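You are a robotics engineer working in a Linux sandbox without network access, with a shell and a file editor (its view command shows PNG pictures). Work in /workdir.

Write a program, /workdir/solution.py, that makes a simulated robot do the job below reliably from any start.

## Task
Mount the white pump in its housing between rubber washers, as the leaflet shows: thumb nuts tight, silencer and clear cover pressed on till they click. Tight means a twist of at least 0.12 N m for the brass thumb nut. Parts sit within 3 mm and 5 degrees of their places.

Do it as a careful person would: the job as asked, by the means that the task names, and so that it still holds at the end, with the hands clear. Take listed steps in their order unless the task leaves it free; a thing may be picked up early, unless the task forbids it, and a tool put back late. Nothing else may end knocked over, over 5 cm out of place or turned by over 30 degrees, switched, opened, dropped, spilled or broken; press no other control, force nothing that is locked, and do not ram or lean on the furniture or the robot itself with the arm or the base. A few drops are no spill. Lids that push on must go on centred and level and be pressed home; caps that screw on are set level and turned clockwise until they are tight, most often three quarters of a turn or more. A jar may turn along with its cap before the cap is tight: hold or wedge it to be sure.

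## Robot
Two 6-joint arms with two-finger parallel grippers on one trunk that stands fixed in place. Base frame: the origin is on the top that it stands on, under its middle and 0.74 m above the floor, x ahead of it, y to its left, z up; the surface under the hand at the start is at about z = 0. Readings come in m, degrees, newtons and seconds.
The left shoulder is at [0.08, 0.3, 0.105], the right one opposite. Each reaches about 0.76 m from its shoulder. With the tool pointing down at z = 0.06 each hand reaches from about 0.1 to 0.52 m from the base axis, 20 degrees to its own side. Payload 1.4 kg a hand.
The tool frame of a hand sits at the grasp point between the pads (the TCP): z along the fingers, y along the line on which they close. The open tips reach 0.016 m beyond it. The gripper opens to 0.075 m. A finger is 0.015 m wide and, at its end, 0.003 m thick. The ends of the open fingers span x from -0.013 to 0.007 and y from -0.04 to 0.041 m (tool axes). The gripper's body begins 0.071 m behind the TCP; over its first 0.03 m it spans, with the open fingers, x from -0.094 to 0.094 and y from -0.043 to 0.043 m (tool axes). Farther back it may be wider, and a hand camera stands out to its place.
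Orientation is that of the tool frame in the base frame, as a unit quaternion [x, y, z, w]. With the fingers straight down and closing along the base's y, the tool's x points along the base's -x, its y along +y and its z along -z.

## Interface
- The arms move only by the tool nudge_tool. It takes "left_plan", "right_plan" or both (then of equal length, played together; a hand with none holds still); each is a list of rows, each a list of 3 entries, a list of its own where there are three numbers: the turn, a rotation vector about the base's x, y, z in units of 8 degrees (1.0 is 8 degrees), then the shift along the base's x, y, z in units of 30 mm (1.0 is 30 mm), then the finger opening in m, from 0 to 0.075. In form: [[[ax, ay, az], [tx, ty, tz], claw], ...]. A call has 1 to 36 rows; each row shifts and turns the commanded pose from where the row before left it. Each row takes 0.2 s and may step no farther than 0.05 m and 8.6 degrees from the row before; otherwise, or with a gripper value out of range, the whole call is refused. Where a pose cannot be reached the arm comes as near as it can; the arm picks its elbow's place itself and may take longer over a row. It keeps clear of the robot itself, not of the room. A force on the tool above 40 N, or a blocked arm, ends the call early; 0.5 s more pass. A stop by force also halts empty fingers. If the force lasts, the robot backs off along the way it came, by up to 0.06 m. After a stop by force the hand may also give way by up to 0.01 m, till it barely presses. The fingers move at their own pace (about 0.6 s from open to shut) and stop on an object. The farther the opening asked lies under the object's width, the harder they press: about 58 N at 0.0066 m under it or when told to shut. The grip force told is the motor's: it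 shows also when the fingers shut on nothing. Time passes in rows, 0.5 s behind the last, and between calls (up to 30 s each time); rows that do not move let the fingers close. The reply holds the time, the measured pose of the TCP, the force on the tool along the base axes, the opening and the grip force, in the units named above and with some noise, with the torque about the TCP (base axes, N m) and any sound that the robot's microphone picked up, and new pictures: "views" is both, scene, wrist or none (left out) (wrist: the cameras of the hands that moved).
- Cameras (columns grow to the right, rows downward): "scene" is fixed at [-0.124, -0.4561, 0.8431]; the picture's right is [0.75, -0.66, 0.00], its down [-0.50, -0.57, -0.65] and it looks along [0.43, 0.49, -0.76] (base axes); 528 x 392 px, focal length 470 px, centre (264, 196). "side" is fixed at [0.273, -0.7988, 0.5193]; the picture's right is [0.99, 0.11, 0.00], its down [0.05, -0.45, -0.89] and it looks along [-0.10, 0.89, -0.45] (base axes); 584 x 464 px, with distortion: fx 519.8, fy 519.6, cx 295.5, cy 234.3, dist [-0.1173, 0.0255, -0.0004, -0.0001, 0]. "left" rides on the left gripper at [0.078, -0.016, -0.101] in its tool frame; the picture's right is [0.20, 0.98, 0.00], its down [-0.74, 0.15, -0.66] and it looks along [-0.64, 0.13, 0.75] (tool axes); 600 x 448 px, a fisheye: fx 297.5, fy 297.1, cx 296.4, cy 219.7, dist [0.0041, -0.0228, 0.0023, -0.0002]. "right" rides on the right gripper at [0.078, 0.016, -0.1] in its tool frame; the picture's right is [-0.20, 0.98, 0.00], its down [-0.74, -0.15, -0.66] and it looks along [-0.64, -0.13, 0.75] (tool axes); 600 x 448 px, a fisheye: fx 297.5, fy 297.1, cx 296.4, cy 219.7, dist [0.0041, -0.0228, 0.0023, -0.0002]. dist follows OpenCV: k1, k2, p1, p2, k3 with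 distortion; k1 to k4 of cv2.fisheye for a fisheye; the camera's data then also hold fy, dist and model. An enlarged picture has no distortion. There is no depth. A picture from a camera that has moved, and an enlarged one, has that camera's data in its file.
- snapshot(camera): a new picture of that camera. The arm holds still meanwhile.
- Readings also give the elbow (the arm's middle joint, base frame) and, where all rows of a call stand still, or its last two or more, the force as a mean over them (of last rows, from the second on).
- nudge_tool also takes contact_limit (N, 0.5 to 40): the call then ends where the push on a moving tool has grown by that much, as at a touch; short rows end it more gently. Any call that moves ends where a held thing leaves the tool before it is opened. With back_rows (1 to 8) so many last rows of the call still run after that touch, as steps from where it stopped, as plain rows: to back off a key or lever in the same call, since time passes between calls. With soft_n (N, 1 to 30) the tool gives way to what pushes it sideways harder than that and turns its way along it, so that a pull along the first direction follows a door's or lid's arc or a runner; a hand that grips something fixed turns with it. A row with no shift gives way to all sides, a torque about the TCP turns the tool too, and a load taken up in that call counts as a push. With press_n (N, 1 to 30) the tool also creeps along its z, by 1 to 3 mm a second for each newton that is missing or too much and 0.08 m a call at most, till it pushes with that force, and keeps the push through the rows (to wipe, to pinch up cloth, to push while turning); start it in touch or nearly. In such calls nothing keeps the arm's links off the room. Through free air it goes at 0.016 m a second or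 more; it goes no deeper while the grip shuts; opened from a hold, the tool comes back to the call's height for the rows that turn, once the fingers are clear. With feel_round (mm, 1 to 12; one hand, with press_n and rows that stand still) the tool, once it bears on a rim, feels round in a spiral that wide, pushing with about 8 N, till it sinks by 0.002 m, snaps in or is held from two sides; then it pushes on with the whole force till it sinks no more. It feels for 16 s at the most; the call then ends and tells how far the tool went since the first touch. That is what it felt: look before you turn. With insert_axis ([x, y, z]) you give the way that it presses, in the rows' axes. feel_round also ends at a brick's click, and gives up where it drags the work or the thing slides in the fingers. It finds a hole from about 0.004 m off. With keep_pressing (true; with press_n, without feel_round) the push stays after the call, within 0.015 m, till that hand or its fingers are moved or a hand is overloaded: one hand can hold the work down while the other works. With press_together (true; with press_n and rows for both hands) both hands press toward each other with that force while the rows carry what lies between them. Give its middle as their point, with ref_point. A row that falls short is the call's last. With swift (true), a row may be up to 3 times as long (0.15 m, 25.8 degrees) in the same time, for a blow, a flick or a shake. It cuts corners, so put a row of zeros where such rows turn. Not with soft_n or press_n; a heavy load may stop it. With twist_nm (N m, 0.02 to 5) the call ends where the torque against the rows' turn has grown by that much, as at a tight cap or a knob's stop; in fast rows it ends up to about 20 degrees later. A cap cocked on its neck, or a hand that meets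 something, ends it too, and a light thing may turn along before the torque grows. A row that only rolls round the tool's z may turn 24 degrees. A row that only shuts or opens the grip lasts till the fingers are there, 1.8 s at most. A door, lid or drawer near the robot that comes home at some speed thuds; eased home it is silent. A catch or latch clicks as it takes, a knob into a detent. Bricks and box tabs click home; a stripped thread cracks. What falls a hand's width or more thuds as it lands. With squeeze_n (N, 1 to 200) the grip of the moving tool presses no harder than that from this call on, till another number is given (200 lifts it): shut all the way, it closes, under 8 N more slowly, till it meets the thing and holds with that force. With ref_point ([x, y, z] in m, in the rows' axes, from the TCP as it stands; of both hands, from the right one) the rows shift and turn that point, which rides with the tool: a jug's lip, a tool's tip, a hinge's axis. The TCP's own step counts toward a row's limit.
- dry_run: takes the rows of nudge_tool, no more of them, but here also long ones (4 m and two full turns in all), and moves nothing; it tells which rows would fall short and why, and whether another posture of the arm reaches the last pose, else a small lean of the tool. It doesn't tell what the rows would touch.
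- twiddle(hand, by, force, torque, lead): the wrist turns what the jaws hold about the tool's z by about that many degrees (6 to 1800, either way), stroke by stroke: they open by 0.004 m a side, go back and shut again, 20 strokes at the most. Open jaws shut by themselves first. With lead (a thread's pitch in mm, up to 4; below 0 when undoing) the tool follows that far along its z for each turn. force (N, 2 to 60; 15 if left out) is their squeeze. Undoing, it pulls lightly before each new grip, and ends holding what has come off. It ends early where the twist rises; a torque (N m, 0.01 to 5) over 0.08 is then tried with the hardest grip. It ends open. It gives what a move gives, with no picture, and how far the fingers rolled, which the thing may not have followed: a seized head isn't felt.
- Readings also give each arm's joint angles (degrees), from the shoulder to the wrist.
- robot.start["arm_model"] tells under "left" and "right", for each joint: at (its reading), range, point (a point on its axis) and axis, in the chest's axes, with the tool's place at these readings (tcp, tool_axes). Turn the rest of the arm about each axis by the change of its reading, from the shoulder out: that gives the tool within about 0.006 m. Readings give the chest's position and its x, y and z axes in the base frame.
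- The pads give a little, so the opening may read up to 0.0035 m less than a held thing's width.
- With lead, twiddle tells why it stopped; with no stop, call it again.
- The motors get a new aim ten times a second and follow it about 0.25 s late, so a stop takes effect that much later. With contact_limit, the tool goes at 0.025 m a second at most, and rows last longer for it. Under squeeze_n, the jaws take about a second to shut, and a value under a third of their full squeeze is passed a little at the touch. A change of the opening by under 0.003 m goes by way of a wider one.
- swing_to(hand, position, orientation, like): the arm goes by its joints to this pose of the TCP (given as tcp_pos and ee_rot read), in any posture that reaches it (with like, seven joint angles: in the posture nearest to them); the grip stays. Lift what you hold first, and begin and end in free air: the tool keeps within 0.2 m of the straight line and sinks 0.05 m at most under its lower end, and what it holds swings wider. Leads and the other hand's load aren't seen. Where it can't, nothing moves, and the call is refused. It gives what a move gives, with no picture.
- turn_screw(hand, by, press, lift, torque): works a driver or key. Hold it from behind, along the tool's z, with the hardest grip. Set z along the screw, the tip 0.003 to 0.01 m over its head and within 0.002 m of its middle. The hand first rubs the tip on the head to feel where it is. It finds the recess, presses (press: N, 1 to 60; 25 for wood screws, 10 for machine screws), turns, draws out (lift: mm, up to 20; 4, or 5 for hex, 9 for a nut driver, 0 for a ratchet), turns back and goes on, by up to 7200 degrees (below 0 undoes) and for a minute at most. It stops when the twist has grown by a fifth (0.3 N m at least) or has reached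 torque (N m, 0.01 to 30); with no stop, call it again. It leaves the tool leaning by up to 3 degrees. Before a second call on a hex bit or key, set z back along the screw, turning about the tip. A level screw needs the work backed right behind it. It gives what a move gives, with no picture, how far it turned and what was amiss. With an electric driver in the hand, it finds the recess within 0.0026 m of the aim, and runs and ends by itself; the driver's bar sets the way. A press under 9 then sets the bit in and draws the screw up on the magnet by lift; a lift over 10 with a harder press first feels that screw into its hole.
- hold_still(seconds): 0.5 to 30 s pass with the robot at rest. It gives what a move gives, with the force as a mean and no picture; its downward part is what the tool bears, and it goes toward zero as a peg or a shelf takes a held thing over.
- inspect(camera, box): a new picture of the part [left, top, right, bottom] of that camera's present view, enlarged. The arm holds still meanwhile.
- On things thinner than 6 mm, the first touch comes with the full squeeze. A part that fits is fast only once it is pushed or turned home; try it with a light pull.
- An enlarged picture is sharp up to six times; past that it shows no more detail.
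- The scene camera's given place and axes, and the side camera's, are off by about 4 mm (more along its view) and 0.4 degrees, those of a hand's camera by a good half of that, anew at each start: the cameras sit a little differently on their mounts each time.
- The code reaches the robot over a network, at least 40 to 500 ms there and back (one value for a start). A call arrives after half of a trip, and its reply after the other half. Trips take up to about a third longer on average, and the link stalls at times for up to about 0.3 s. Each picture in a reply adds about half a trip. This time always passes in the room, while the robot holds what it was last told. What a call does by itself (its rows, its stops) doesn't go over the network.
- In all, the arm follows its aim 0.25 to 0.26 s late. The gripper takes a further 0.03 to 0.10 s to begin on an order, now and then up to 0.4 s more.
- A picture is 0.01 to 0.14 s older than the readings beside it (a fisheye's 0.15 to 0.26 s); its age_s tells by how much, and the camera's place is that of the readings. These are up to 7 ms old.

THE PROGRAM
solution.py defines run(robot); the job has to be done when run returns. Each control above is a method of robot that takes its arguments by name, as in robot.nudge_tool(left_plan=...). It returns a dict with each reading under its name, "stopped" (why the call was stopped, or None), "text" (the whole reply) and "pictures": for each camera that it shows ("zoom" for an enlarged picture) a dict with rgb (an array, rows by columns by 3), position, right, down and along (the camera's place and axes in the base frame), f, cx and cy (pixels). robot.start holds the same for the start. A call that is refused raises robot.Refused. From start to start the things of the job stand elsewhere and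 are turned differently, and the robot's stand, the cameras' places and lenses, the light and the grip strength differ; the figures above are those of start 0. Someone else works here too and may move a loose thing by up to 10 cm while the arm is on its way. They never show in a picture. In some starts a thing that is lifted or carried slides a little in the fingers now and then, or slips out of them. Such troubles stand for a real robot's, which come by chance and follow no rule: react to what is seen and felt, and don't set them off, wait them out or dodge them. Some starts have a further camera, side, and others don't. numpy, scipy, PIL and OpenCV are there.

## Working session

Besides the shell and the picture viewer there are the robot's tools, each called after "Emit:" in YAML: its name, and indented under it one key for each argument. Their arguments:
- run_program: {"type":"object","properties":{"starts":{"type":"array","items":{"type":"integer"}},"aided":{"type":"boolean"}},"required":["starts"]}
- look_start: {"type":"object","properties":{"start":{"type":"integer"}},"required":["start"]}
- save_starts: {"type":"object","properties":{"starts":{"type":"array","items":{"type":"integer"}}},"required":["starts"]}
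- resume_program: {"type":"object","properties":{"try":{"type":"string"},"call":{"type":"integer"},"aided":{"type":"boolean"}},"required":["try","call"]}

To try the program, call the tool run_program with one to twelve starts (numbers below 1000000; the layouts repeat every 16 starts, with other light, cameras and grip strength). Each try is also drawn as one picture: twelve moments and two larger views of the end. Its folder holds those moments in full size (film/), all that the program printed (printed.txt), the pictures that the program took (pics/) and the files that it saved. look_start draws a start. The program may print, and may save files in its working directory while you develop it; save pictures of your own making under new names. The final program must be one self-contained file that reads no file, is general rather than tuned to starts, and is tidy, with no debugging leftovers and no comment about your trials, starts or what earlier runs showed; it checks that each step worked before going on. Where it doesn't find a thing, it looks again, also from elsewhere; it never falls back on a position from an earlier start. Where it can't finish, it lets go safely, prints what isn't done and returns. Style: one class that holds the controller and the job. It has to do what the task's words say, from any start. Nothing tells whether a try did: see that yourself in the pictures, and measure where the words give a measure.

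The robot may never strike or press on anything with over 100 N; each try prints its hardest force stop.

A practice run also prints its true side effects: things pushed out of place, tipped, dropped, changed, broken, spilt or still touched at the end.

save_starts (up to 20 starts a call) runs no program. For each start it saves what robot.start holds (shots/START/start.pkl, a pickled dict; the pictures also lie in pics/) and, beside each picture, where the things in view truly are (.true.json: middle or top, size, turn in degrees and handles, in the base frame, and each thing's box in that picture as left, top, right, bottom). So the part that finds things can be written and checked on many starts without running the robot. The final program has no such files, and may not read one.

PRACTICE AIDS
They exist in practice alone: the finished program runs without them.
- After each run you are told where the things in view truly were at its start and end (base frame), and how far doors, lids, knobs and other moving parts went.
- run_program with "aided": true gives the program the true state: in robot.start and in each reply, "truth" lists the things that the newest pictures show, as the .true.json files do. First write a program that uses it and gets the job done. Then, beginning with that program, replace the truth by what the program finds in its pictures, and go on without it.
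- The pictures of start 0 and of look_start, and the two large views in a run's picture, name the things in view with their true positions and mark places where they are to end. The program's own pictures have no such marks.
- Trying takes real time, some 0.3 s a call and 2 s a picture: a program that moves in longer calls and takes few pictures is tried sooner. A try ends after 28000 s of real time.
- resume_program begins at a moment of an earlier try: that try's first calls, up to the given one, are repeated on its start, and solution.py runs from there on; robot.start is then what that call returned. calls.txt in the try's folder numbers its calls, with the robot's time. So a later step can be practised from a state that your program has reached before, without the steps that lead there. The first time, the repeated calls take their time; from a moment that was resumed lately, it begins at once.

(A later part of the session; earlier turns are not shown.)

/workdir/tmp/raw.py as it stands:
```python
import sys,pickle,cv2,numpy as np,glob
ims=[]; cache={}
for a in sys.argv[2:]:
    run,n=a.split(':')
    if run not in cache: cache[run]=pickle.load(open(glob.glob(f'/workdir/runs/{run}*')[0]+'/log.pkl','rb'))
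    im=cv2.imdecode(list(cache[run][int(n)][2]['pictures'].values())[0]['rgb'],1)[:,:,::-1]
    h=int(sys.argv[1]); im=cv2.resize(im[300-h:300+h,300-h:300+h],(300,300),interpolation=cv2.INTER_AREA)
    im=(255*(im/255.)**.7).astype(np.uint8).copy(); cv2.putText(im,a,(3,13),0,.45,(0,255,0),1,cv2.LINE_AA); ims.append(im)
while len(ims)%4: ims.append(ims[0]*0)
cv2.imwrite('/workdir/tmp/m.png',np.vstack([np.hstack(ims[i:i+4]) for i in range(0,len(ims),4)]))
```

Emit:
run_program:
  starts: [49,50,52,54,55,57,58,59]
  aided: true

```text
start 49: the program ran to its end; ended at 492 s after 627 calls; force stops 0; side effects: none; picture: runs/029_start49/film.png
truly, at the start (base frame, m): thick rubber washer middle [0.182, 0.235, 0.01], turned -58.0 degrees; thick rubber washer middle [0.204, 0.199, 0.01], turned -58.0 degrees; thick rubber washer middle [0.226, 0.164, 0.01], turned -58.0 degrees; thick rubber washer middle [0.218, 0.257, 0.01], turned -58.0 degrees; thick rubber washer middle [0.24, 0.221, 0.01], turned -58.0 degrees; thick rubber washer middle [0.262, 0.186, 0.01], turned -58.0 degrees; white pump middle [0.389, 0.264, 0.012], turned -53.0 degrees; brass thumb nut middle [0.17, -0.119, 0.006], turned -58.0 degrees; brass thumb nut middle [0.327, -0.136, 0.006], turned -69.0 degrees; brass thumb nut middle [0.242, -0.185, 0.006], turned -53.0 degrees; blue silencer middle [0.124, -0.181, 0.008], turned 158.0 degrees; clear pump cover middle [0.355, -0.24, 0.036], turned 96.0 degrees; yellow washer carrier middle [0.222, 0.21, 0.006], turned -58.0 degrees; black pump housing middle [0.32, -0.02, 0.056], turned -90.0 degrees; leaflet middle [0.617, -0.037, 0.133], turned -90.0 degrees
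truly, at the end (base frame, m): thick rubber washer middle [0.298, 0.017, 0.075], turned -95.0 degrees; thick rubber washer middle [0.208, 0.198, 0.013], turned -61.0 degrees; thick rubber washer middle [0.362, -0.02, 0.063], turned 39.0 degrees; thick rubber washer middle [0.363, -0.02, 0.075], turned 17.0 degrees; thick rubber washer middle [0.298, -0.058, 0.063], turned -15.0 degrees; thick rubber washer middle [0.298, 0.018, 0.063], turned -78.0 degrees; white pump middle [0.33, -0.02, 0.08], turned -90.0 degrees; brass thumb nut middle [0.17, -0.119, 0.006], turned -58.0 degrees; brass thumb nut middle [0.327, -0.136, 0.006], turned -69.0 degrees; brass thumb nut middle [0.242, -0.185, 0.006], turned -53.0 degrees; blue silencer middle [0.124, -0.181, 0.008], turned 158.0 degrees; clear pump cover middle [0.355, -0.24, 0.036], turned 96.0 degrees; yellow washer carrier middle [0.22, 0.212, 0.006], turned -58.0 degrees; black pump housing middle [0.32, -0.02, 0.056], turned -90.0 degrees
DROP washer [206.6 205.1  82.5] 15
mount a washer: the washer slipped out of the fingers
DROP washer [185.7 240.2  67.2] 20
mount a washer: the washer slipped out of the fingers
mount a washer: the washer lies otherwise than was thought
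mount a washer: the washer lies otherwise than was thought
mount a washer: the washer is not where it was
mount a washer: no hand can take this washer to its place
mount a washer: no hand can take this washer to its place
mount a washer: the washer lies otherwise than was thought
mount a washer: the washer is not where it was
mount a washer: the washer lies otherwise than was thought
mount a washer: the washer lies otherwise than was thought
mount a washer: the washer is not where it was
Stopped: could not mount a washer. Not done: mount a washer, mount a nut, mount a nut, mount a nut, tighten a nut, tighten a nut, tighten a nut, mount a silencer, mount a cover.
calls 628 pics 108 real 716 cpu 101

start 50: the program ran to its end; ended at 475 s after 290 calls; force stops 0; side effects: none; picture: runs/029_start50/film.png
truly, at the start (base frame, m): thick rubber washer middle [0.28, 0.191, 0.01], turned -82.0 degrees; thick rubber washer middle [0.286, 0.149, 0.01], turned -82.0 degrees; thick rubber washer middle [0.292, 0.108, 0.01], turned -82.0 degrees; thick rubber washer middle [0.336, 0.206, 0.01], turned -82.0 degrees; thick rubber washer middle [0.327, 0.155, 0.01], turned -82.0 degrees; thick rubber washer middle [0.333, 0.114, 0.01], turned -82.0 degrees; white pump middle [0.442, 0.198, 0.012], turned -84.0 degrees; brass thumb nut middle [0.371, -0.15, 0.006], turned -106.0 degrees; brass thumb nut middle [0.197, -0.107, 0.006], turned -55.0 degrees; brass thumb nut middle [0.223, -0.203, 0.006], turned 146.0 degrees; blue silencer middle [0.183, -0.252, 0.008], turned -96.0 degrees; clear pump cover middle [0.414, -0.275, 0.036], turned -112.0 degrees; yellow washer carrier middle [0.307, 0.152, 0.006], turned -82.0 degrees; black pump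 housing middle [0.32, -0.02, 0.056], turned -90.0 degrees; leaflet middle [0.614, -0.02, 0.133], turned -90.0 degrees
truly, at the end (base frame, m): thick rubber washer middle [0.363, -0.019, 0.075], turned 170.0 degrees; thick rubber washer middle [0.298, 0.017, 0.063], turned -112.0 degrees; thick rubber washer middle [0.363, -0.02, 0.063], turned -99.0 degrees; thick rubber washer middle [0.298, 0.017, 0.075], turned -113.0 degrees; thick rubber washer middle [0.299, -0.057, 0.063], turned -50.0 degrees; thick rubber washer middle [0.402, 0.055, 0.008], turned 47.0 degrees; white pump middle [0.33, -0.019, 0.08], turned -90.0 degrees; brass thumb nut middle [0.371, -0.15, 0.006], turned -106.0 degrees; brass thumb nut middle [0.197, -0.107, 0.006], turned -55.0 degrees; brass thumb nut middle [0.223, -0.203, 0.006], turned 146.0 degrees; blue silencer middle [0.183, -0.252, 0.008], turned -96.0 degrees; clear pump cover middle [0.414, -0.275, 0.036], turned -112.0 degrees; yellow washer carrier middle [0.305, 0.152, 0.006], turned -81.0 degrees; black pump housing middle [0.32, -0.02, 0.056], turned -90.0 degrees
DROP washer [325.4 111.4 113.9] 15
mount a washer: the washer slipped out of the fingers
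DROP washer [340.2 105.4 108.3] 7
mount a washer: the washer slipped out of the fingers
mount a washer: the washer is not where it was
mount a washer: the washer is not where it was
mount a washer: the washer is not where it was
mount a washer: the washer is not where it was
mount a washer: the washer is not where it was
mount a washer: the washer is not where it was
mount a washer: the washer is not where it was
mount a washer: the washer is not where it was
mount a washer: the washer is not where it was
Stopped: could not mount a washer. Not done: mount a washer, mount a nut, mount a nut, mount a nut, tighten a nut, tighten a nut, tighten a nut, mount a silencer, mount a cover.
calls 291 pics 130 real 655 cpu 107

start 52: the program ran to its end; ended at 575 s after 259 calls; force stops 0; side effects: none; picture: runs/029_start52/film.png
truly, at the start (base frame, m): thick rubber washer middle [0.244, 0.184, 0.01], turned -93.0 degrees; thick rubber washer middle [0.241, 0.142, 0.01], turned -93.0 degrees; thick rubber washer middle [0.239, 0.1, 0.01], turned -93.0 degrees; thick rubber washer middle [0.286, 0.181, 0.01], turned -93.0 degrees; thick rubber washer middle [0.283, 0.14, 0.01], turned -93.0 degrees; thick rubber washer middle [0.281, 0.098, 0.01], turned -93.0 degrees; white pump middle [0.39, 0.133, 0.012], turned 165.0 degrees; brass thumb nut middle [0.328, -0.122, 0.006], turned -112.0 degrees; brass thumb nut middle [0.214, -0.226, 0.006], turned 102.0 degrees; brass thumb nut middle [0.179, -0.174, 0.006], turned -96.0 degrees; blue silencer middle [0.356, -0.357, 0.008], turned 111.0 degrees; clear pump cover middle [0.363, -0.228, 0.036], turned -103.0 degrees; yellow washer carrier middle [0.262, 0.141, 0.006], turned -93.0 degrees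; black pump housing middle [0.32, -0.02, 0.056], turned -90.0 degrees; leaflet middle [0.606, -0.014, 0.133], turned -88.0 degrees
truly, at the end (base frame, m): thick rubber washer middle [0.299, 0.018, 0.075], turned -114.0 degrees; thick rubber washer middle [0.298, -0.056, 0.063], turned 157.0 degrees; thick rubber washer middle [0.245, 0.106, 0.013], turned -89.0 degrees; thick rubber washer middle [0.363, -0.02, 0.075], turned -113.0 degrees; thick rubber washer middle [0.298, 0.018, 0.063], turned -108.0 degrees; thick rubber washer middle [0.363, -0.019, 0.063], turned -158.0 degrees; white pump middle [0.314, -0.01, 0.08], turned 30.0 degrees; brass thumb nut middle [0.328, -0.122, 0.006], turned -112.0 degrees; brass thumb nut middle [0.214, -0.226, 0.006], turned 102.0 degrees; brass thumb nut middle [0.179, -0.174, 0.006], turned -96.0 degrees; blue silencer middle [0.356, -0.357, 0.008], turned 111.0 degrees; clear pump cover middle [0.363, -0.228, 0.036], turned -103.0 degrees; yellow washer carrier middle [0.263, 0.142, 0.006], turned -94.0 degrees; black pump housing middle [0.32, -0.02, 0.056], turned -90.0 degrees
DROP washer [247.7  95.2  92.6] 19
mount a washer: the washer slipped out of the fingers
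DROP washer [257.2 180.3  81.4] 29
mount a washer: the washer slipped out of the fingers
mount a washer: the washer lies otherwise than was thought
mount a washer: the washer is not where it was
mount a washer: the washer lies otherwise than was thought
mount a washer: the washer is not where it was
mount a washer: the washer is not where it was
mount a washer: the washer lies otherwise than was thought
mount a washer: the washer lies otherwise than was thought
mount a washer: the washer lies otherwise than was thought
mount a washer: the washer is not where it was
mount a washer: the washer lies otherwise than was thought
Stopped: could not mount a washer. Not done: mount a washer, mount a nut, mount a nut, mount a nut, tighten a nut, tighten a nut, tighten a nut, mount a silencer, mount a cover.
calls 260 pics 102 real 684 cpu 76

start 54: the program ran to its end; ended at 802 s after 437 calls; force stops 0; side effects: none; picture: runs/029_start54/film.png
truly, at the start (base frame, m): thick rubber washer middle [0.16, 0.171, 0.01], turned -76.0 degrees; thick rubber washer middle [0.17, 0.131, 0.01], turned -76.0 degrees; thick rubber washer middle [0.18, 0.09, 0.01], turned -76.0 degrees; thick rubber washer middle [0.201, 0.181, 0.01], turned -76.0 degrees; thick rubber washer middle [0.211, 0.14, 0.01], turned -76.0 degrees; thick rubber washer middle [0.221, 0.1, 0.01], turned -76.0 degrees; white pump middle [0.336, 0.149, 0.012], turned -38.0 degrees; brass thumb nut middle [0.135, -0.125, 0.006], turned -122.0 degrees; brass thumb nut middle [0.203, -0.263, 0.006], turned -100.0 degrees; brass thumb nut middle [0.269, -0.203, 0.006], turned -62.0 degrees; blue silencer middle [0.251, -0.267, 0.008], turned 65.0 degrees; clear pump cover middle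 [0.386, -0.267, 0.036], turned -82.0 degrees; black pump housing middle [0.32, -0.07, 0.056], turned -90.0 degrees; yellow washer carrier middle [0.19, 0.135, 0.006], turned -76.0 degrees; leaflet middle [0.614, -0.07, 0.133], turned -90.0 degrees
truly, at the end (base frame, m): thick rubber washer middle [0.362, -0.071, 0.075], turned 119.0 degrees; thick rubber washer middle [0.298, -0.108, 0.063], turned -116.0 degrees; thick rubber washer middle [0.362, -0.071, 0.063], turned -81.0 degrees; thick rubber washer middle [0.298, -0.107, 0.075], turned -180.0 degrees; thick rubber washer middle [0.298, -0.033, 0.063], turned -148.0 degrees; thick rubber washer middle [0.298, -0.033, 0.075], turned -90.0 degrees; white pump middle [0.33, -0.071, 0.08], turned -90.0 degrees; brass thumb nut middle [0.363, -0.071, 0.09], turned -152.0 degrees; brass thumb nut middle [0.298, -0.033, 0.09], turned -53.0 degrees; brass thumb nut middle [0.362, -0.18, 0.008], turned -130.0 degrees; blue silencer middle [0.251, -0.267, 0.008], turned 65.0 degrees; clear pump cover middle [0.387, -0.28, 0.036], turned -78.0 degrees; yellow washer carrier middle [0.19, 0.135, 0.006], turned -77.0 degrees; black pump housing middle [0.32, -0.07, 0.056], turned -90.0 degrees
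DROP washer [219.4 103.7 106.5] 28
mount a washer: the washer slipped out of the fingers
DROP washer [201.7 183.6 116.2] 10
mount a washer: the washer slipped out of the fingers
mount a washer: the washer lies otherwise than was thought
DROP nut [ 272.6 -201.1   58.8] 21
mount a nut: the nut slipped out of the fingers
DROP nut [ 289.3 -185.9  114.9] 23
mount a nut: the nut slipped out of the fingers
mount a nut: the fingers do not get about the nut
mount a nut: the nut is not where it was
mount a nut: the nut is not where it was
mount a nut: the nut is not where it was
mount a nut: the nut is not where it was
mount a nut: the nut is not where it was
mount a nut: the nut is not where it was
mount a nut: the nut is not where it was
mount a nut: the nut is not where it was
Stopped: could not mount a nut. Not done: mount a nut, tighten a nut, tighten a nut, tighten a nut, mount a silencer, mount a cover.
calls 438 pics 163 real 1008 cpu 125

start 55: the program ran to its end; ended at 940 s after 594 calls; force stops 0; side effects: none; picture: runs/029_start55/film.png
truly, at the start (base frame, m): thick rubber washer middle [0.157, 0.144, 0.01], turned -95.0 degrees; thick rubber washer middle [0.154, 0.102, 0.01], turned -95.0 degrees; thick rubber washer middle [0.15, 0.06, 0.01], turned -95.0 degrees; thick rubber washer middle [0.199, 0.14, 0.01], turned -95.0 degrees; thick rubber washer middle [0.196, 0.098, 0.01], turned -95.0 degrees; thick rubber washer middle [0.213, 0.061, 0.01], turned -16.0 degrees; white pump middle [0.35, 0.157, 0.012], turned -154.0 degrees; brass thumb nut middle [0.164, -0.159, 0.006], turned -71.0 degrees; brass thumb nut middle [0.172, -0.088, 0.006], turned -93.0 degrees; brass thumb nut middle [0.205, -0.226, 0.006], turned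 -72.0 degrees; blue silencer middle [0.328, -0.332, 0.008], turned -59.0 degrees; clear pump cover middle [0.356, -0.205, 0.036], turned -94.0 degrees; black pump housing middle [0.32, -0.02, 0.056], turned -90.0 degrees; leaflet middle [0.596, -0.056, 0.133], turned -86.0 degrees; yellow washer carrier middle [0.175, 0.1, 0.006], turned -95.0 degrees
truly, at the end (base frame, m): thick rubber washer middle [0.299, -0.057, 0.075], turned 46.0 degrees; thick rubber washer middle [0.299, 0.017, 0.075], turned -73.0 degrees; thick rubber washer middle [0.299, -0.058, 0.063], turned -123.0 degrees; thick rubber washer middle [0.362, -0.02, 0.075], turned -110.0 degrees; thick rubber washer middle [0.298, 0.017, 0.063], turned -117.0 degrees; thick rubber washer middle [0.363, -0.019, 0.063], turned -85.0 degrees; white pump middle [0.315, -0.029, 0.079], turned 151.0 degrees; brass thumb nut middle [0.299, -0.057, 0.085], turned -116.0 degrees; brass thumb nut middle [0.363, -0.019, 0.085], turned -154.0 degrees; brass thumb nut middle [0.298, 0.017, 0.085], turned -105.0 degrees; blue silencer middle [0.32, -0.02, 0.093], turned -6.0 degrees; clear pump cover middle [0.32, -0.02, 0.087], turned -66.0 degrees; yellow washer carrier middle [0.173, 0.099, 0.006], turned -94.0 degrees; black pump housing middle [0.32, -0.02, 0.056], turned -90.0 degrees
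DROP washer [191.6  94.4 102.6] 33
mount a washer: the washer slipped out of the fingers
DROP washer [155.1 146.4  62.5] 27
mount a washer: the washer slipped out of the fingers
DROP nut [ 160.8 -156.7  112.5] 3
mount a nut: the nut slipped out of the fingers
DROP nut [ 162.6 -140.4   62.4] 13
mount a nut: the nut slipped out of the fingers
DROP silencer [ 324.1 -333.1   70.5] 2
mount a silencer: the silencer slipped out of the fingers
The pump is mounted.
calls 595 pics 161 real 1371 cpu 85

start 57: the program ran to its end; ended at 971 s after 561 calls; force stops 0; side effects: none; picture: runs/029_start57/film.png
truly, at the start (base frame, m): thick rubber washer middle [0.143, 0.171, 0.01], turned -55.0 degrees; thick rubber washer middle [0.167, 0.137, 0.01], turned -55.0 degrees; thick rubber washer middle [0.174, 0.094, 0.01], turned 109.0 degrees; thick rubber washer middle [0.177, 0.195, 0.01], turned -55.0 degrees; thick rubber washer middle [0.201, 0.161, 0.01], turned -55.0 degrees; thick rubber washer middle [0.226, 0.127, 0.01], turned -55.0 degrees; white pump middle [0.421, 0.196, 0.012], turned -51.0 degrees; brass thumb nut middle [0.188, -0.05, 0.006], turned -37.0 degrees; brass thumb nut middle [0.262, -0.147, 0.006], turned -62.0 degrees; brass thumb nut middle [0.191, -0.218, 0.006], turned 159.0 degrees; blue silencer middle [0.388, -0.372, 0.008], turned -57.0 degrees; clear pump cover middle [0.377, -0.25, 0.036], turned -108.0 degrees; yellow washer carrier middle [0.184, 0.149, 0.006], turned -55.0 degrees; black pump housing middle [0.32, -0.02, 0.056], turned -90.0 degrees; leaflet middle [0.614, -0.02, 0.133], turned -90.0 degrees
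truly, at the end (base frame, m): thick rubber washer middle [0.299, -0.057, 0.075], turned -33.0 degrees; thick rubber washer middle [0.363, -0.02, 0.075], turned -88.0 degrees; thick rubber washer middle [0.298, 0.017, 0.063], turned 116.0 degrees; thick rubber washer middle [0.298, 0.017, 0.075], turned -23.0 degrees; thick rubber washer middle [0.299, -0.058, 0.063], turned 8.0 degrees; thick rubber washer middle [0.363, -0.02, 0.063], turned -68.0 degrees; white pump middle [0.314, -0.011, 0.079], turned 31.0 degrees; brass thumb nut middle [0.363, -0.02, 0.085], turned -97.0 degrees; brass thumb nut middle [0.299, -0.057, 0.085], turned -136.0 degrees; brass thumb nut middle [0.298, 0.017, 0.085], turned 160.0 degrees; blue silencer middle [0.32, -0.02, 0.093], turned 10.0 degrees; clear pump cover middle [0.32, -0.02, 0.087], turned -69.0 degrees; yellow washer carrier middle [0.185, 0.151, 0.006], turned -55.0 degrees; black pump housing middle [0.32, -0.02, 0.056], turned -89.0 degrees
DROP washer [175.4  88.   80.2] 10
mount a washer: the washer slipped out of the fingers
mount a pump: the pump is not where it was
DROP washer [181.9 191.7 117.1] 14
mount a washer: the washer slipped out of the fingers
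mount a nut: the nut slipped out of the fingers
DROP nut [186.6 -54.6  56.9] 13
mount a nut: the nut slipped out of the fingers
DROP nut [ 253.2 -152.7   69.3] 15
mount a nut: the nut slipped out of the fingers
DROP silencer [ 369.6 -382.4  108.2] 6
mount a silencer: the silencer slipped out of the fingers
The pump is mounted.
calls 562 pics 166 real 1393 cpu 94

start 58: the program ran to its end; ended at 865 s after 1276 calls; force stops 0; side effects: none; picture: runs/029_start58/film.png
truly, at the start (base frame, m): thick rubber washer middle [0.179, 0.212, 0.01], turned -31.0 degrees; thick rubber washer middle [0.192, 0.155, 0.01], turned -90.0 degrees; thick rubber washer middle [0.192, 0.113, 0.01], turned -90.0 degrees; thick rubber washer middle [0.234, 0.198, 0.01], turned -90.0 degrees; thick rubber washer middle [0.234, 0.156, 0.01], turned -90.0 degrees; thick rubber washer middle [0.234, 0.114, 0.01], turned -90.0 degrees; white pump middle [0.41, 0.164, 0.012], turned -46.0 degrees; brass thumb nut middle [0.167, -0.03, 0.006], turned -55.0 degrees; brass thumb nut middle [0.269, -0.128, 0.006], turned -109.0 degrees; brass thumb nut middle [0.147, -0.155, 0.006], turned -126.0 degrees; blue silencer middle [0.224, -0.296, 0.008], turned -89.0 degrees; clear pump cover middle [0.384, -0.202, 0.036], turned -84.0 degrees; yellow washer carrier middle [0.213, 0.155, 0.006], turned -90.0 degrees; leaflet middle [0.608, -0.101, 0.133], turned -86.0 degrees; black pump housing middle [0.32, -0.02, 0.056], turned -90.0 degrees
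truly, at the end (base frame, m): thick rubber washer middle [0.298, 0.018, 0.075], turned -61.0 degrees; thick rubber washer middle [0.298, -0.056, 0.063], turned -100.0 degrees; thick rubber washer middle [0.197, 0.104, 0.012], turned -90.0 degrees; thick rubber washer middle [0.363, -0.019, 0.075], turned -108.0 degrees; thick rubber washer middle [0.298, 0.018, 0.063], turned -102.0 degrees; thick rubber washer middle [0.363, -0.019, 0.063], turned -115.0 degrees; white pump middle [0.315, -0.01, 0.08], turned 30.0 degrees; brass thumb nut middle [0.167, -0.03, 0.006], turned -55.0 degrees; brass thumb nut middle [0.269, -0.128, 0.006], turned -109.0 degrees; brass thumb nut middle [0.147, -0.155, 0.006], turned -126.0 degrees; blue silencer middle [0.224, -0.296, 0.008], turned -89.0 degrees; clear pump cover middle [0.384, -0.202, 0.036], turned -84.0 degrees; yellow washer carrier middle [0.213, 0.155, 0.006], turned -89.0 degrees; black pump housing middle [0.32, -0.02, 0.056], turned -90.0 degrees; leaflet middle [0.608, -0.101, 0.133], turned -86.0 degrees
DROP washer [194.8 104.2  77.4] 24
mount a washer: the washer slipped out of the fingers
mount a pump: the pump slipped out of the fingers
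mount a washer: the left arm is blocked
mount a washer: no hand can take this washer to its place
mount a washer: the washer is not where it was
mount a washer: no hand can take this washer to its place
mount a washer: no hand can take this washer to its place
mount a washer: no hand can take this washer to its place
mount a washer: the washer lies otherwise than was thought
mount a washer: the washer lies otherwise than was thought
mount a washer: the washer is not where it was
mount a washer: no hand can take this washer to its place
Stopped: could not mount a washer. Not done: mount a washer, mount a nut, mount a nut, mount a nut, tighten a nut, tighten a nut, tighten a nut, mount a silencer, mount a cover.
calls 1277 pics 126 real 1341 cpu 162

start 59: the program ran to its end; ended at 1041 s after 658 calls; force stops 0; side effects: none; picture: runs/029_start59/film.png
truly, at the start (base frame, m): thick rubber washer middle [0.18, 0.236, 0.01], turned -94.0 degrees; thick rubber washer middle [0.177, 0.194, 0.01], turned -94.0 degrees; thick rubber washer middle [0.174, 0.152, 0.01], turned -94.0 degrees; thick rubber washer middle [0.222, 0.233, 0.01], turned -94.0 degrees; thick rubber washer middle [0.219, 0.191, 0.01], turned -94.0 degrees; thick rubber washer middle [0.216, 0.149, 0.01], turned -94.0 degrees; white pump middle [0.369, 0.322, 0.012], turned -60.0 degrees; brass thumb nut middle [0.173, -0.095, 0.006], turned -120.0 degrees; brass thumb nut middle [0.192, -0.151, 0.006], turned -77.0 degrees; brass thumb nut middle [0.309, -0.215, 0.006], turned 138.0 degrees; blue silencer middle [0.265, -0.174, 0.008], turned -119.0 degrees; clear pump cover middle [0.433, -0.225, 0.036], turned -92.0 degrees; yellow washer carrier middle [0.198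, 0.192, 0.006], turned -94.0 degrees; black pump housing middle [0.32, 0.03, 0.056], turned -90.0 degrees; leaflet middle [0.614, 0.03, 0.133], turned -90.0 degrees
truly, at the end (base frame, m): thick rubber washer middle [0.298, 0.067, 0.075], turned -124.0 degrees; thick rubber washer middle [0.299, -0.008, 0.063], turned -134.0 degrees; thick rubber washer middle [0.297, 0.067, 0.063], turned -83.0 degrees; thick rubber washer middle [0.363, 0.031, 0.075], turned -94.0 degrees; thick rubber washer middle [0.363, 0.031, 0.063], turned -83.0 degrees; thick rubber washer middle [0.3, -0.007, 0.075], turned -119.0 degrees; white pump middle [0.33, 0.031, 0.079], turned -89.0 degrees; brass thumb nut middle [0.363, 0.031, 0.085], turned -133.0 degrees; brass thumb nut middle [0.299, -0.008, 0.085], turned -152.0 degrees; brass thumb nut middle [0.298, 0.067, 0.085], turned 153.0 degrees; blue silencer middle [0.32, 0.03, 0.093], turned -105.0 degrees; clear pump cover middle [0.32, 0.03, 0.087], turned -52.0 degrees; yellow washer carrier middle [0.191, 0.188, 0.006], turned -96.0 degrees; black pump housing middle [0.32, 0.03, 0.056], turned -89.0 degrees
DROP washer [220.5 151.1  64.8] 33
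mount a washer: the washer slipped out of the fingers
mount a washer: the fingers do not get about the washer
mount a pump: the pump slipped out of the fingers
DROP washer [220.  152.6 111.8] 6
mount a washer: the washer slipped out of the fingers
DROP nut [ 200.1 -151.    77. ] 19
mount a nut: the nut slipped out of the fingers
DROP nut [ 169.3 -173.2   61.8] 23
mount a nut: the nut slipped out of the fingers
mount a silencer: the silencer is not where it was
DROP silencer [ 230.2 -138.2  114.1] 29
mount a silencer: the silencer slipped out of the fingers
The pump is mounted.
calls 659 pics 202 real 1500 cpu 133
```

```bash
cd /workdir && for r in 49 50 52 58; do grep MEAS runs/029_start$r/log.txt | tail -2 | cut -c1-120; done; grep MEAS runs/029_start54/log.txt | tail -12 | cut -c1-120 | head -6; for r in 57 58 59; do grep -B7 -E "(pump|nut) slipped" runs/029_start$r/log.txt | head -8 | cut -c1-130; done
```

```text
#598 MEAS washer True [153.5 386.3  13.4] [-0.99  0.15  0.01] TRUTH [208. 198.  13.] tilt 28 yaw -61.0
#626 MEAS washer False [153.5 386.3  13.4] [-0.99  0.15  0.01] TRUTH [208. 198.  13.] tilt 28 yaw -61.0
#287 MEAS washer True [397.3  52.6   8.7] [ 1.   -0.08 -0.02] TRUTH [402.  55.   8.] tilt 22 yaw 47.0
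#289 MEAS washer False [397.3  52.6   8.7] [ 1.   -0.08 -0.02] TRUTH [402.  55.   8.] tilt 22 yaw 47.0
#255 MEAS washer True [252.9 101.4  17.3] [ 0.33  0.94 -0.04] TRUTH [245. 106.  13.] tilt 28 yaw -89.0
#258 MEAS washer True [256.1 101.   20.4] [-0.01 -0.01  1.  ] TRUTH [245. 106.  13.] tilt 28 yaw -89.0
#1113 MEAS washer False [148.9 398.   14.2] [-1.    0.01  0.  ] TRUTH [197. 104.  12.] tilt 22 yaw -90.0
#1116 MEAS washer True [ 36.2 415.   14.6] [ 0.77  0.64 -0.  ] TRUTH [197. 104.  12.] tilt 22 yaw -90.0
#411 MEAS nut True [ 365.2 -177.3    8.8] [ 0.77 -0.64  0.  ] TRUTH [ 362. -180.    8.] tilt 90 yaw -130.0
#413 MEAS nut True [ 366.8 -177.9    7.5] [ 0.77 -0.64  0.  ] TRUTH [ 362. -180.    8.] tilt 90 yaw -130.0
#415 MEAS nut False [ 366.8 -177.9    7.5] [ 0.77 -0.64  0.  ] TRUTH [ 362. -180.    8.] tilt 90 yaw -130.0
#418 MEAS nut True [ 365.4 -177.8    8.7] [ 0.77 -0.64  0.  ] TRUTH [ 362. -180.    8.] tilt 90 yaw -130.0
#420 MEAS nut True [ 367.1 -178.4    7.1] [ 0.76 -0.65  0.  ] TRUTH [ 362. -180.    8.] tilt 90 yaw -130.0
#422 MEAS nut False [ 367.1 -178.4    7.1] [ 0.76 -0.65  0.  ] TRUTH [ 362. -180.    8.] tilt 90 yaw -130.0
#247 STATE == 10 mount a nut t=374 real=519
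#247 GRIP nut [187.2 -55.8   0.8]  right yaw 77 tilt 2 dry runs 0
#249   nut_s 0.72/1.00 x3 warm 1.48 1.00 L54 at [187.4 -52.2   6.6] moved [ 0.3  3.5 -0.2]mm [-0.1  0.3 -0. ]deg
#250 settle x1 [ 1.2 -0.1  0.6]mm [-0.2 -0.1 -0. ]deg
#251   nut_s 0.61/1.00 x3 warm 1.61 1.00 L39 at [186.5 -52.3   7.2] moved [-1.  -0.1  0.6]mm [-0.3  0.4 -0. ]deg
#254 settle x3 [-0.  -0.2 -1.8]mm [-0.2  0.2  0.1]deg
  #256 nudge_tool stopped: stopped in row 5 (right hand): the held thing left the tool; the commanded pose is now the measured one
mount a nut: the nut slipped out of the fingers
#161 settle x1 [ 1.4 -0.1  0.3]mm [ 0.1 -0.2 -0.2]deg
#162   pump_s 0.82/0.87 warm 0.07 1.00 L180 at [405.6 144.   10.9] moved [-0.1 -0.1 -0. ]mm [ 0.1 -0.2  0.1]deg
#163 settle x1 [ 0.2  0.6 -0.8]mm [0.3 0.7 0. ]deg
#166   pump 0.78/0.67 warm 0.07 1.00 L135 at [406.6 145.9  32.8] moved [ 0.2  0.1 -0.1]mm [ 0.3 -0.1 -0.8]deg
#166   pump_s 0.78/0.67 x3 warm 0.07 1.00 L135 at [406.7 145.9  32.7] moved [ 0.2  0.1 -0.2]mm [ 0.3 -0.1 -0.8]deg
#166 HELD w 0.0347 [-0.7  0.2 19.3]mm [ -0.2  -1.2 -81.1]deg
  #167 nudge_tool stopped: stopped in row 10 (left hand): the held thing left the tool; the commanded pose is now the measured one
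mount a pump: the pump slipped out of the fingers
#231   pump_s 0.84/1.00 x3 warm 0.26 1.00 L173 at [363.1 320.9  12. ] moved 
#231 MEAS pump True [363.1 320.9  12. ] [ 0.   -0.01  1.  ] TRUTH [369. 322.  12.] tilt 0 yaw -60.0
#232 settle x1 [-1.4  0.6 -1.6]mm [ 0.3  0.1 -0. ]deg
#233   pump_s 0.80/1.00 warm 0.27 1.00 L150 at [363.3 320.5  11.9] moved [ 0.3 -0.3 -0.1]mm [ 0.1 -0.2 -0. ]deg
#233 MEAS pump True [363.3 320.5  11.9] [ 0.   -0.01  1.  ] TRUTH [369. 322.  12.] tilt 0 yaw -60.0
#235 settle x2 [0.  0.3 0.6]mm [-0.   0.1  0.1]deg
  #237 nudge_tool stopped: stopped in row 5 (left hand): the held thing left the tool; the commanded pose is now the measured one
mount a pump: the pump slipped out of the fingers
```

```bash
cd /workdir && grep -E "^#(41[0-9]) " runs/029_start54/log.txt | grep -v "^#41[01]" | cut -c1-120 | head -22; python tmp/raw.py 220 029_start49:598 029_start50:{287,289} 029_start52:{255,258} 029_start58:1116 029_start54:{413,415}
```

```text
#413   nut_s 0.40/1.00 x3 warm 1.81 1.00 L66 at [ 366.8 -178.     7.6] moved [ 1.6 -0.7  1.9]mm [-0.7  0.4 -0. ]deg
#413   nut_s_90_-101 0.26/1.00 x3 warm 1.71 1.00 L63 at [ 366.3 -177.     8.3] moved 
#413   nut_s_90_-40 0.75/1.00 x3 warm 1.79 1.00 L67 at [ 366.8 -177.9    7.5] moved 
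#413   nut_s_90_-36 0.56/1.00 x3 warm 1.84 1.00 L67 at [ 366.6 -177.2    8. ] moved 
#413   nut_s_91_50 0.34/1.00 x3 warm 1.64 1.00 L68 at [ 365.9 -173.3    9.9] moved 
#413 MEAS nut True [ 366.8 -177.9    7.5] [ 0.77 -0.64  0.  ] TRUTH [ 362. -180.    8.] tilt 90 yaw -130.0
#414 settle x1 [ 0.4  0.8 -0.3]mm [ 0.2 -0.2 -0.1]deg
#415   nut_s_90_-38 0.13/1.00 x3 warm 0.33 0.00 L77 at [ 368.4 -176.     7.6] moved [1.6 1.8 0. ]mm [0.1 0.1 1.5]deg
#415 MEAS nut False [ 366.8 -177.9    7.5] [ 0.77 -0.64  0.  ] TRUTH [ 362. -180.    8.] tilt 90 yaw -130.0
#418   nut_s 0.22/1.00 x3 warm 1.64 1.00 L63 at [ 368.2 -178.9    2.9] moved [ 0.2 -0.9 -3.1]mm [ 0.2 -0.5 -0. ]deg
#418   nut_s_90_-40 0.67/1.00 x3 warm 1.67 1.00 L62 at [ 365.4 -177.8    8.7] moved 
#418   nut_s_90_-39 0.67/1.00 x3 warm 1.66 1.00 L62 at [ 365.3 -177.8    8.7] moved 
#418   nut_s_89_46 0.27/1.00 x3 warm 1.67 1.00 L63 at [ 364.  -178.9    9.3] moved 
#418   nut_s_90_62 0.23/1.00 x3 warm 1.70 1.00 L59 at [ 362.6 -180.3   10.9] moved 
#418 MEAS nut True [ 365.4 -177.8    8.7] [ 0.77 -0.64  0.  ] TRUTH [ 362. -180.    8.] tilt 90 yaw -130.0
#418 LOOK right [ 297.5 -101.7  156.6] 39 zooms 1 lacking {}
#418 GRIP nut [ 360.8 -174.     8.6] [ 0.77 -0.64  0.  ] right yaw 23 tilt 24 dry runs 0
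```

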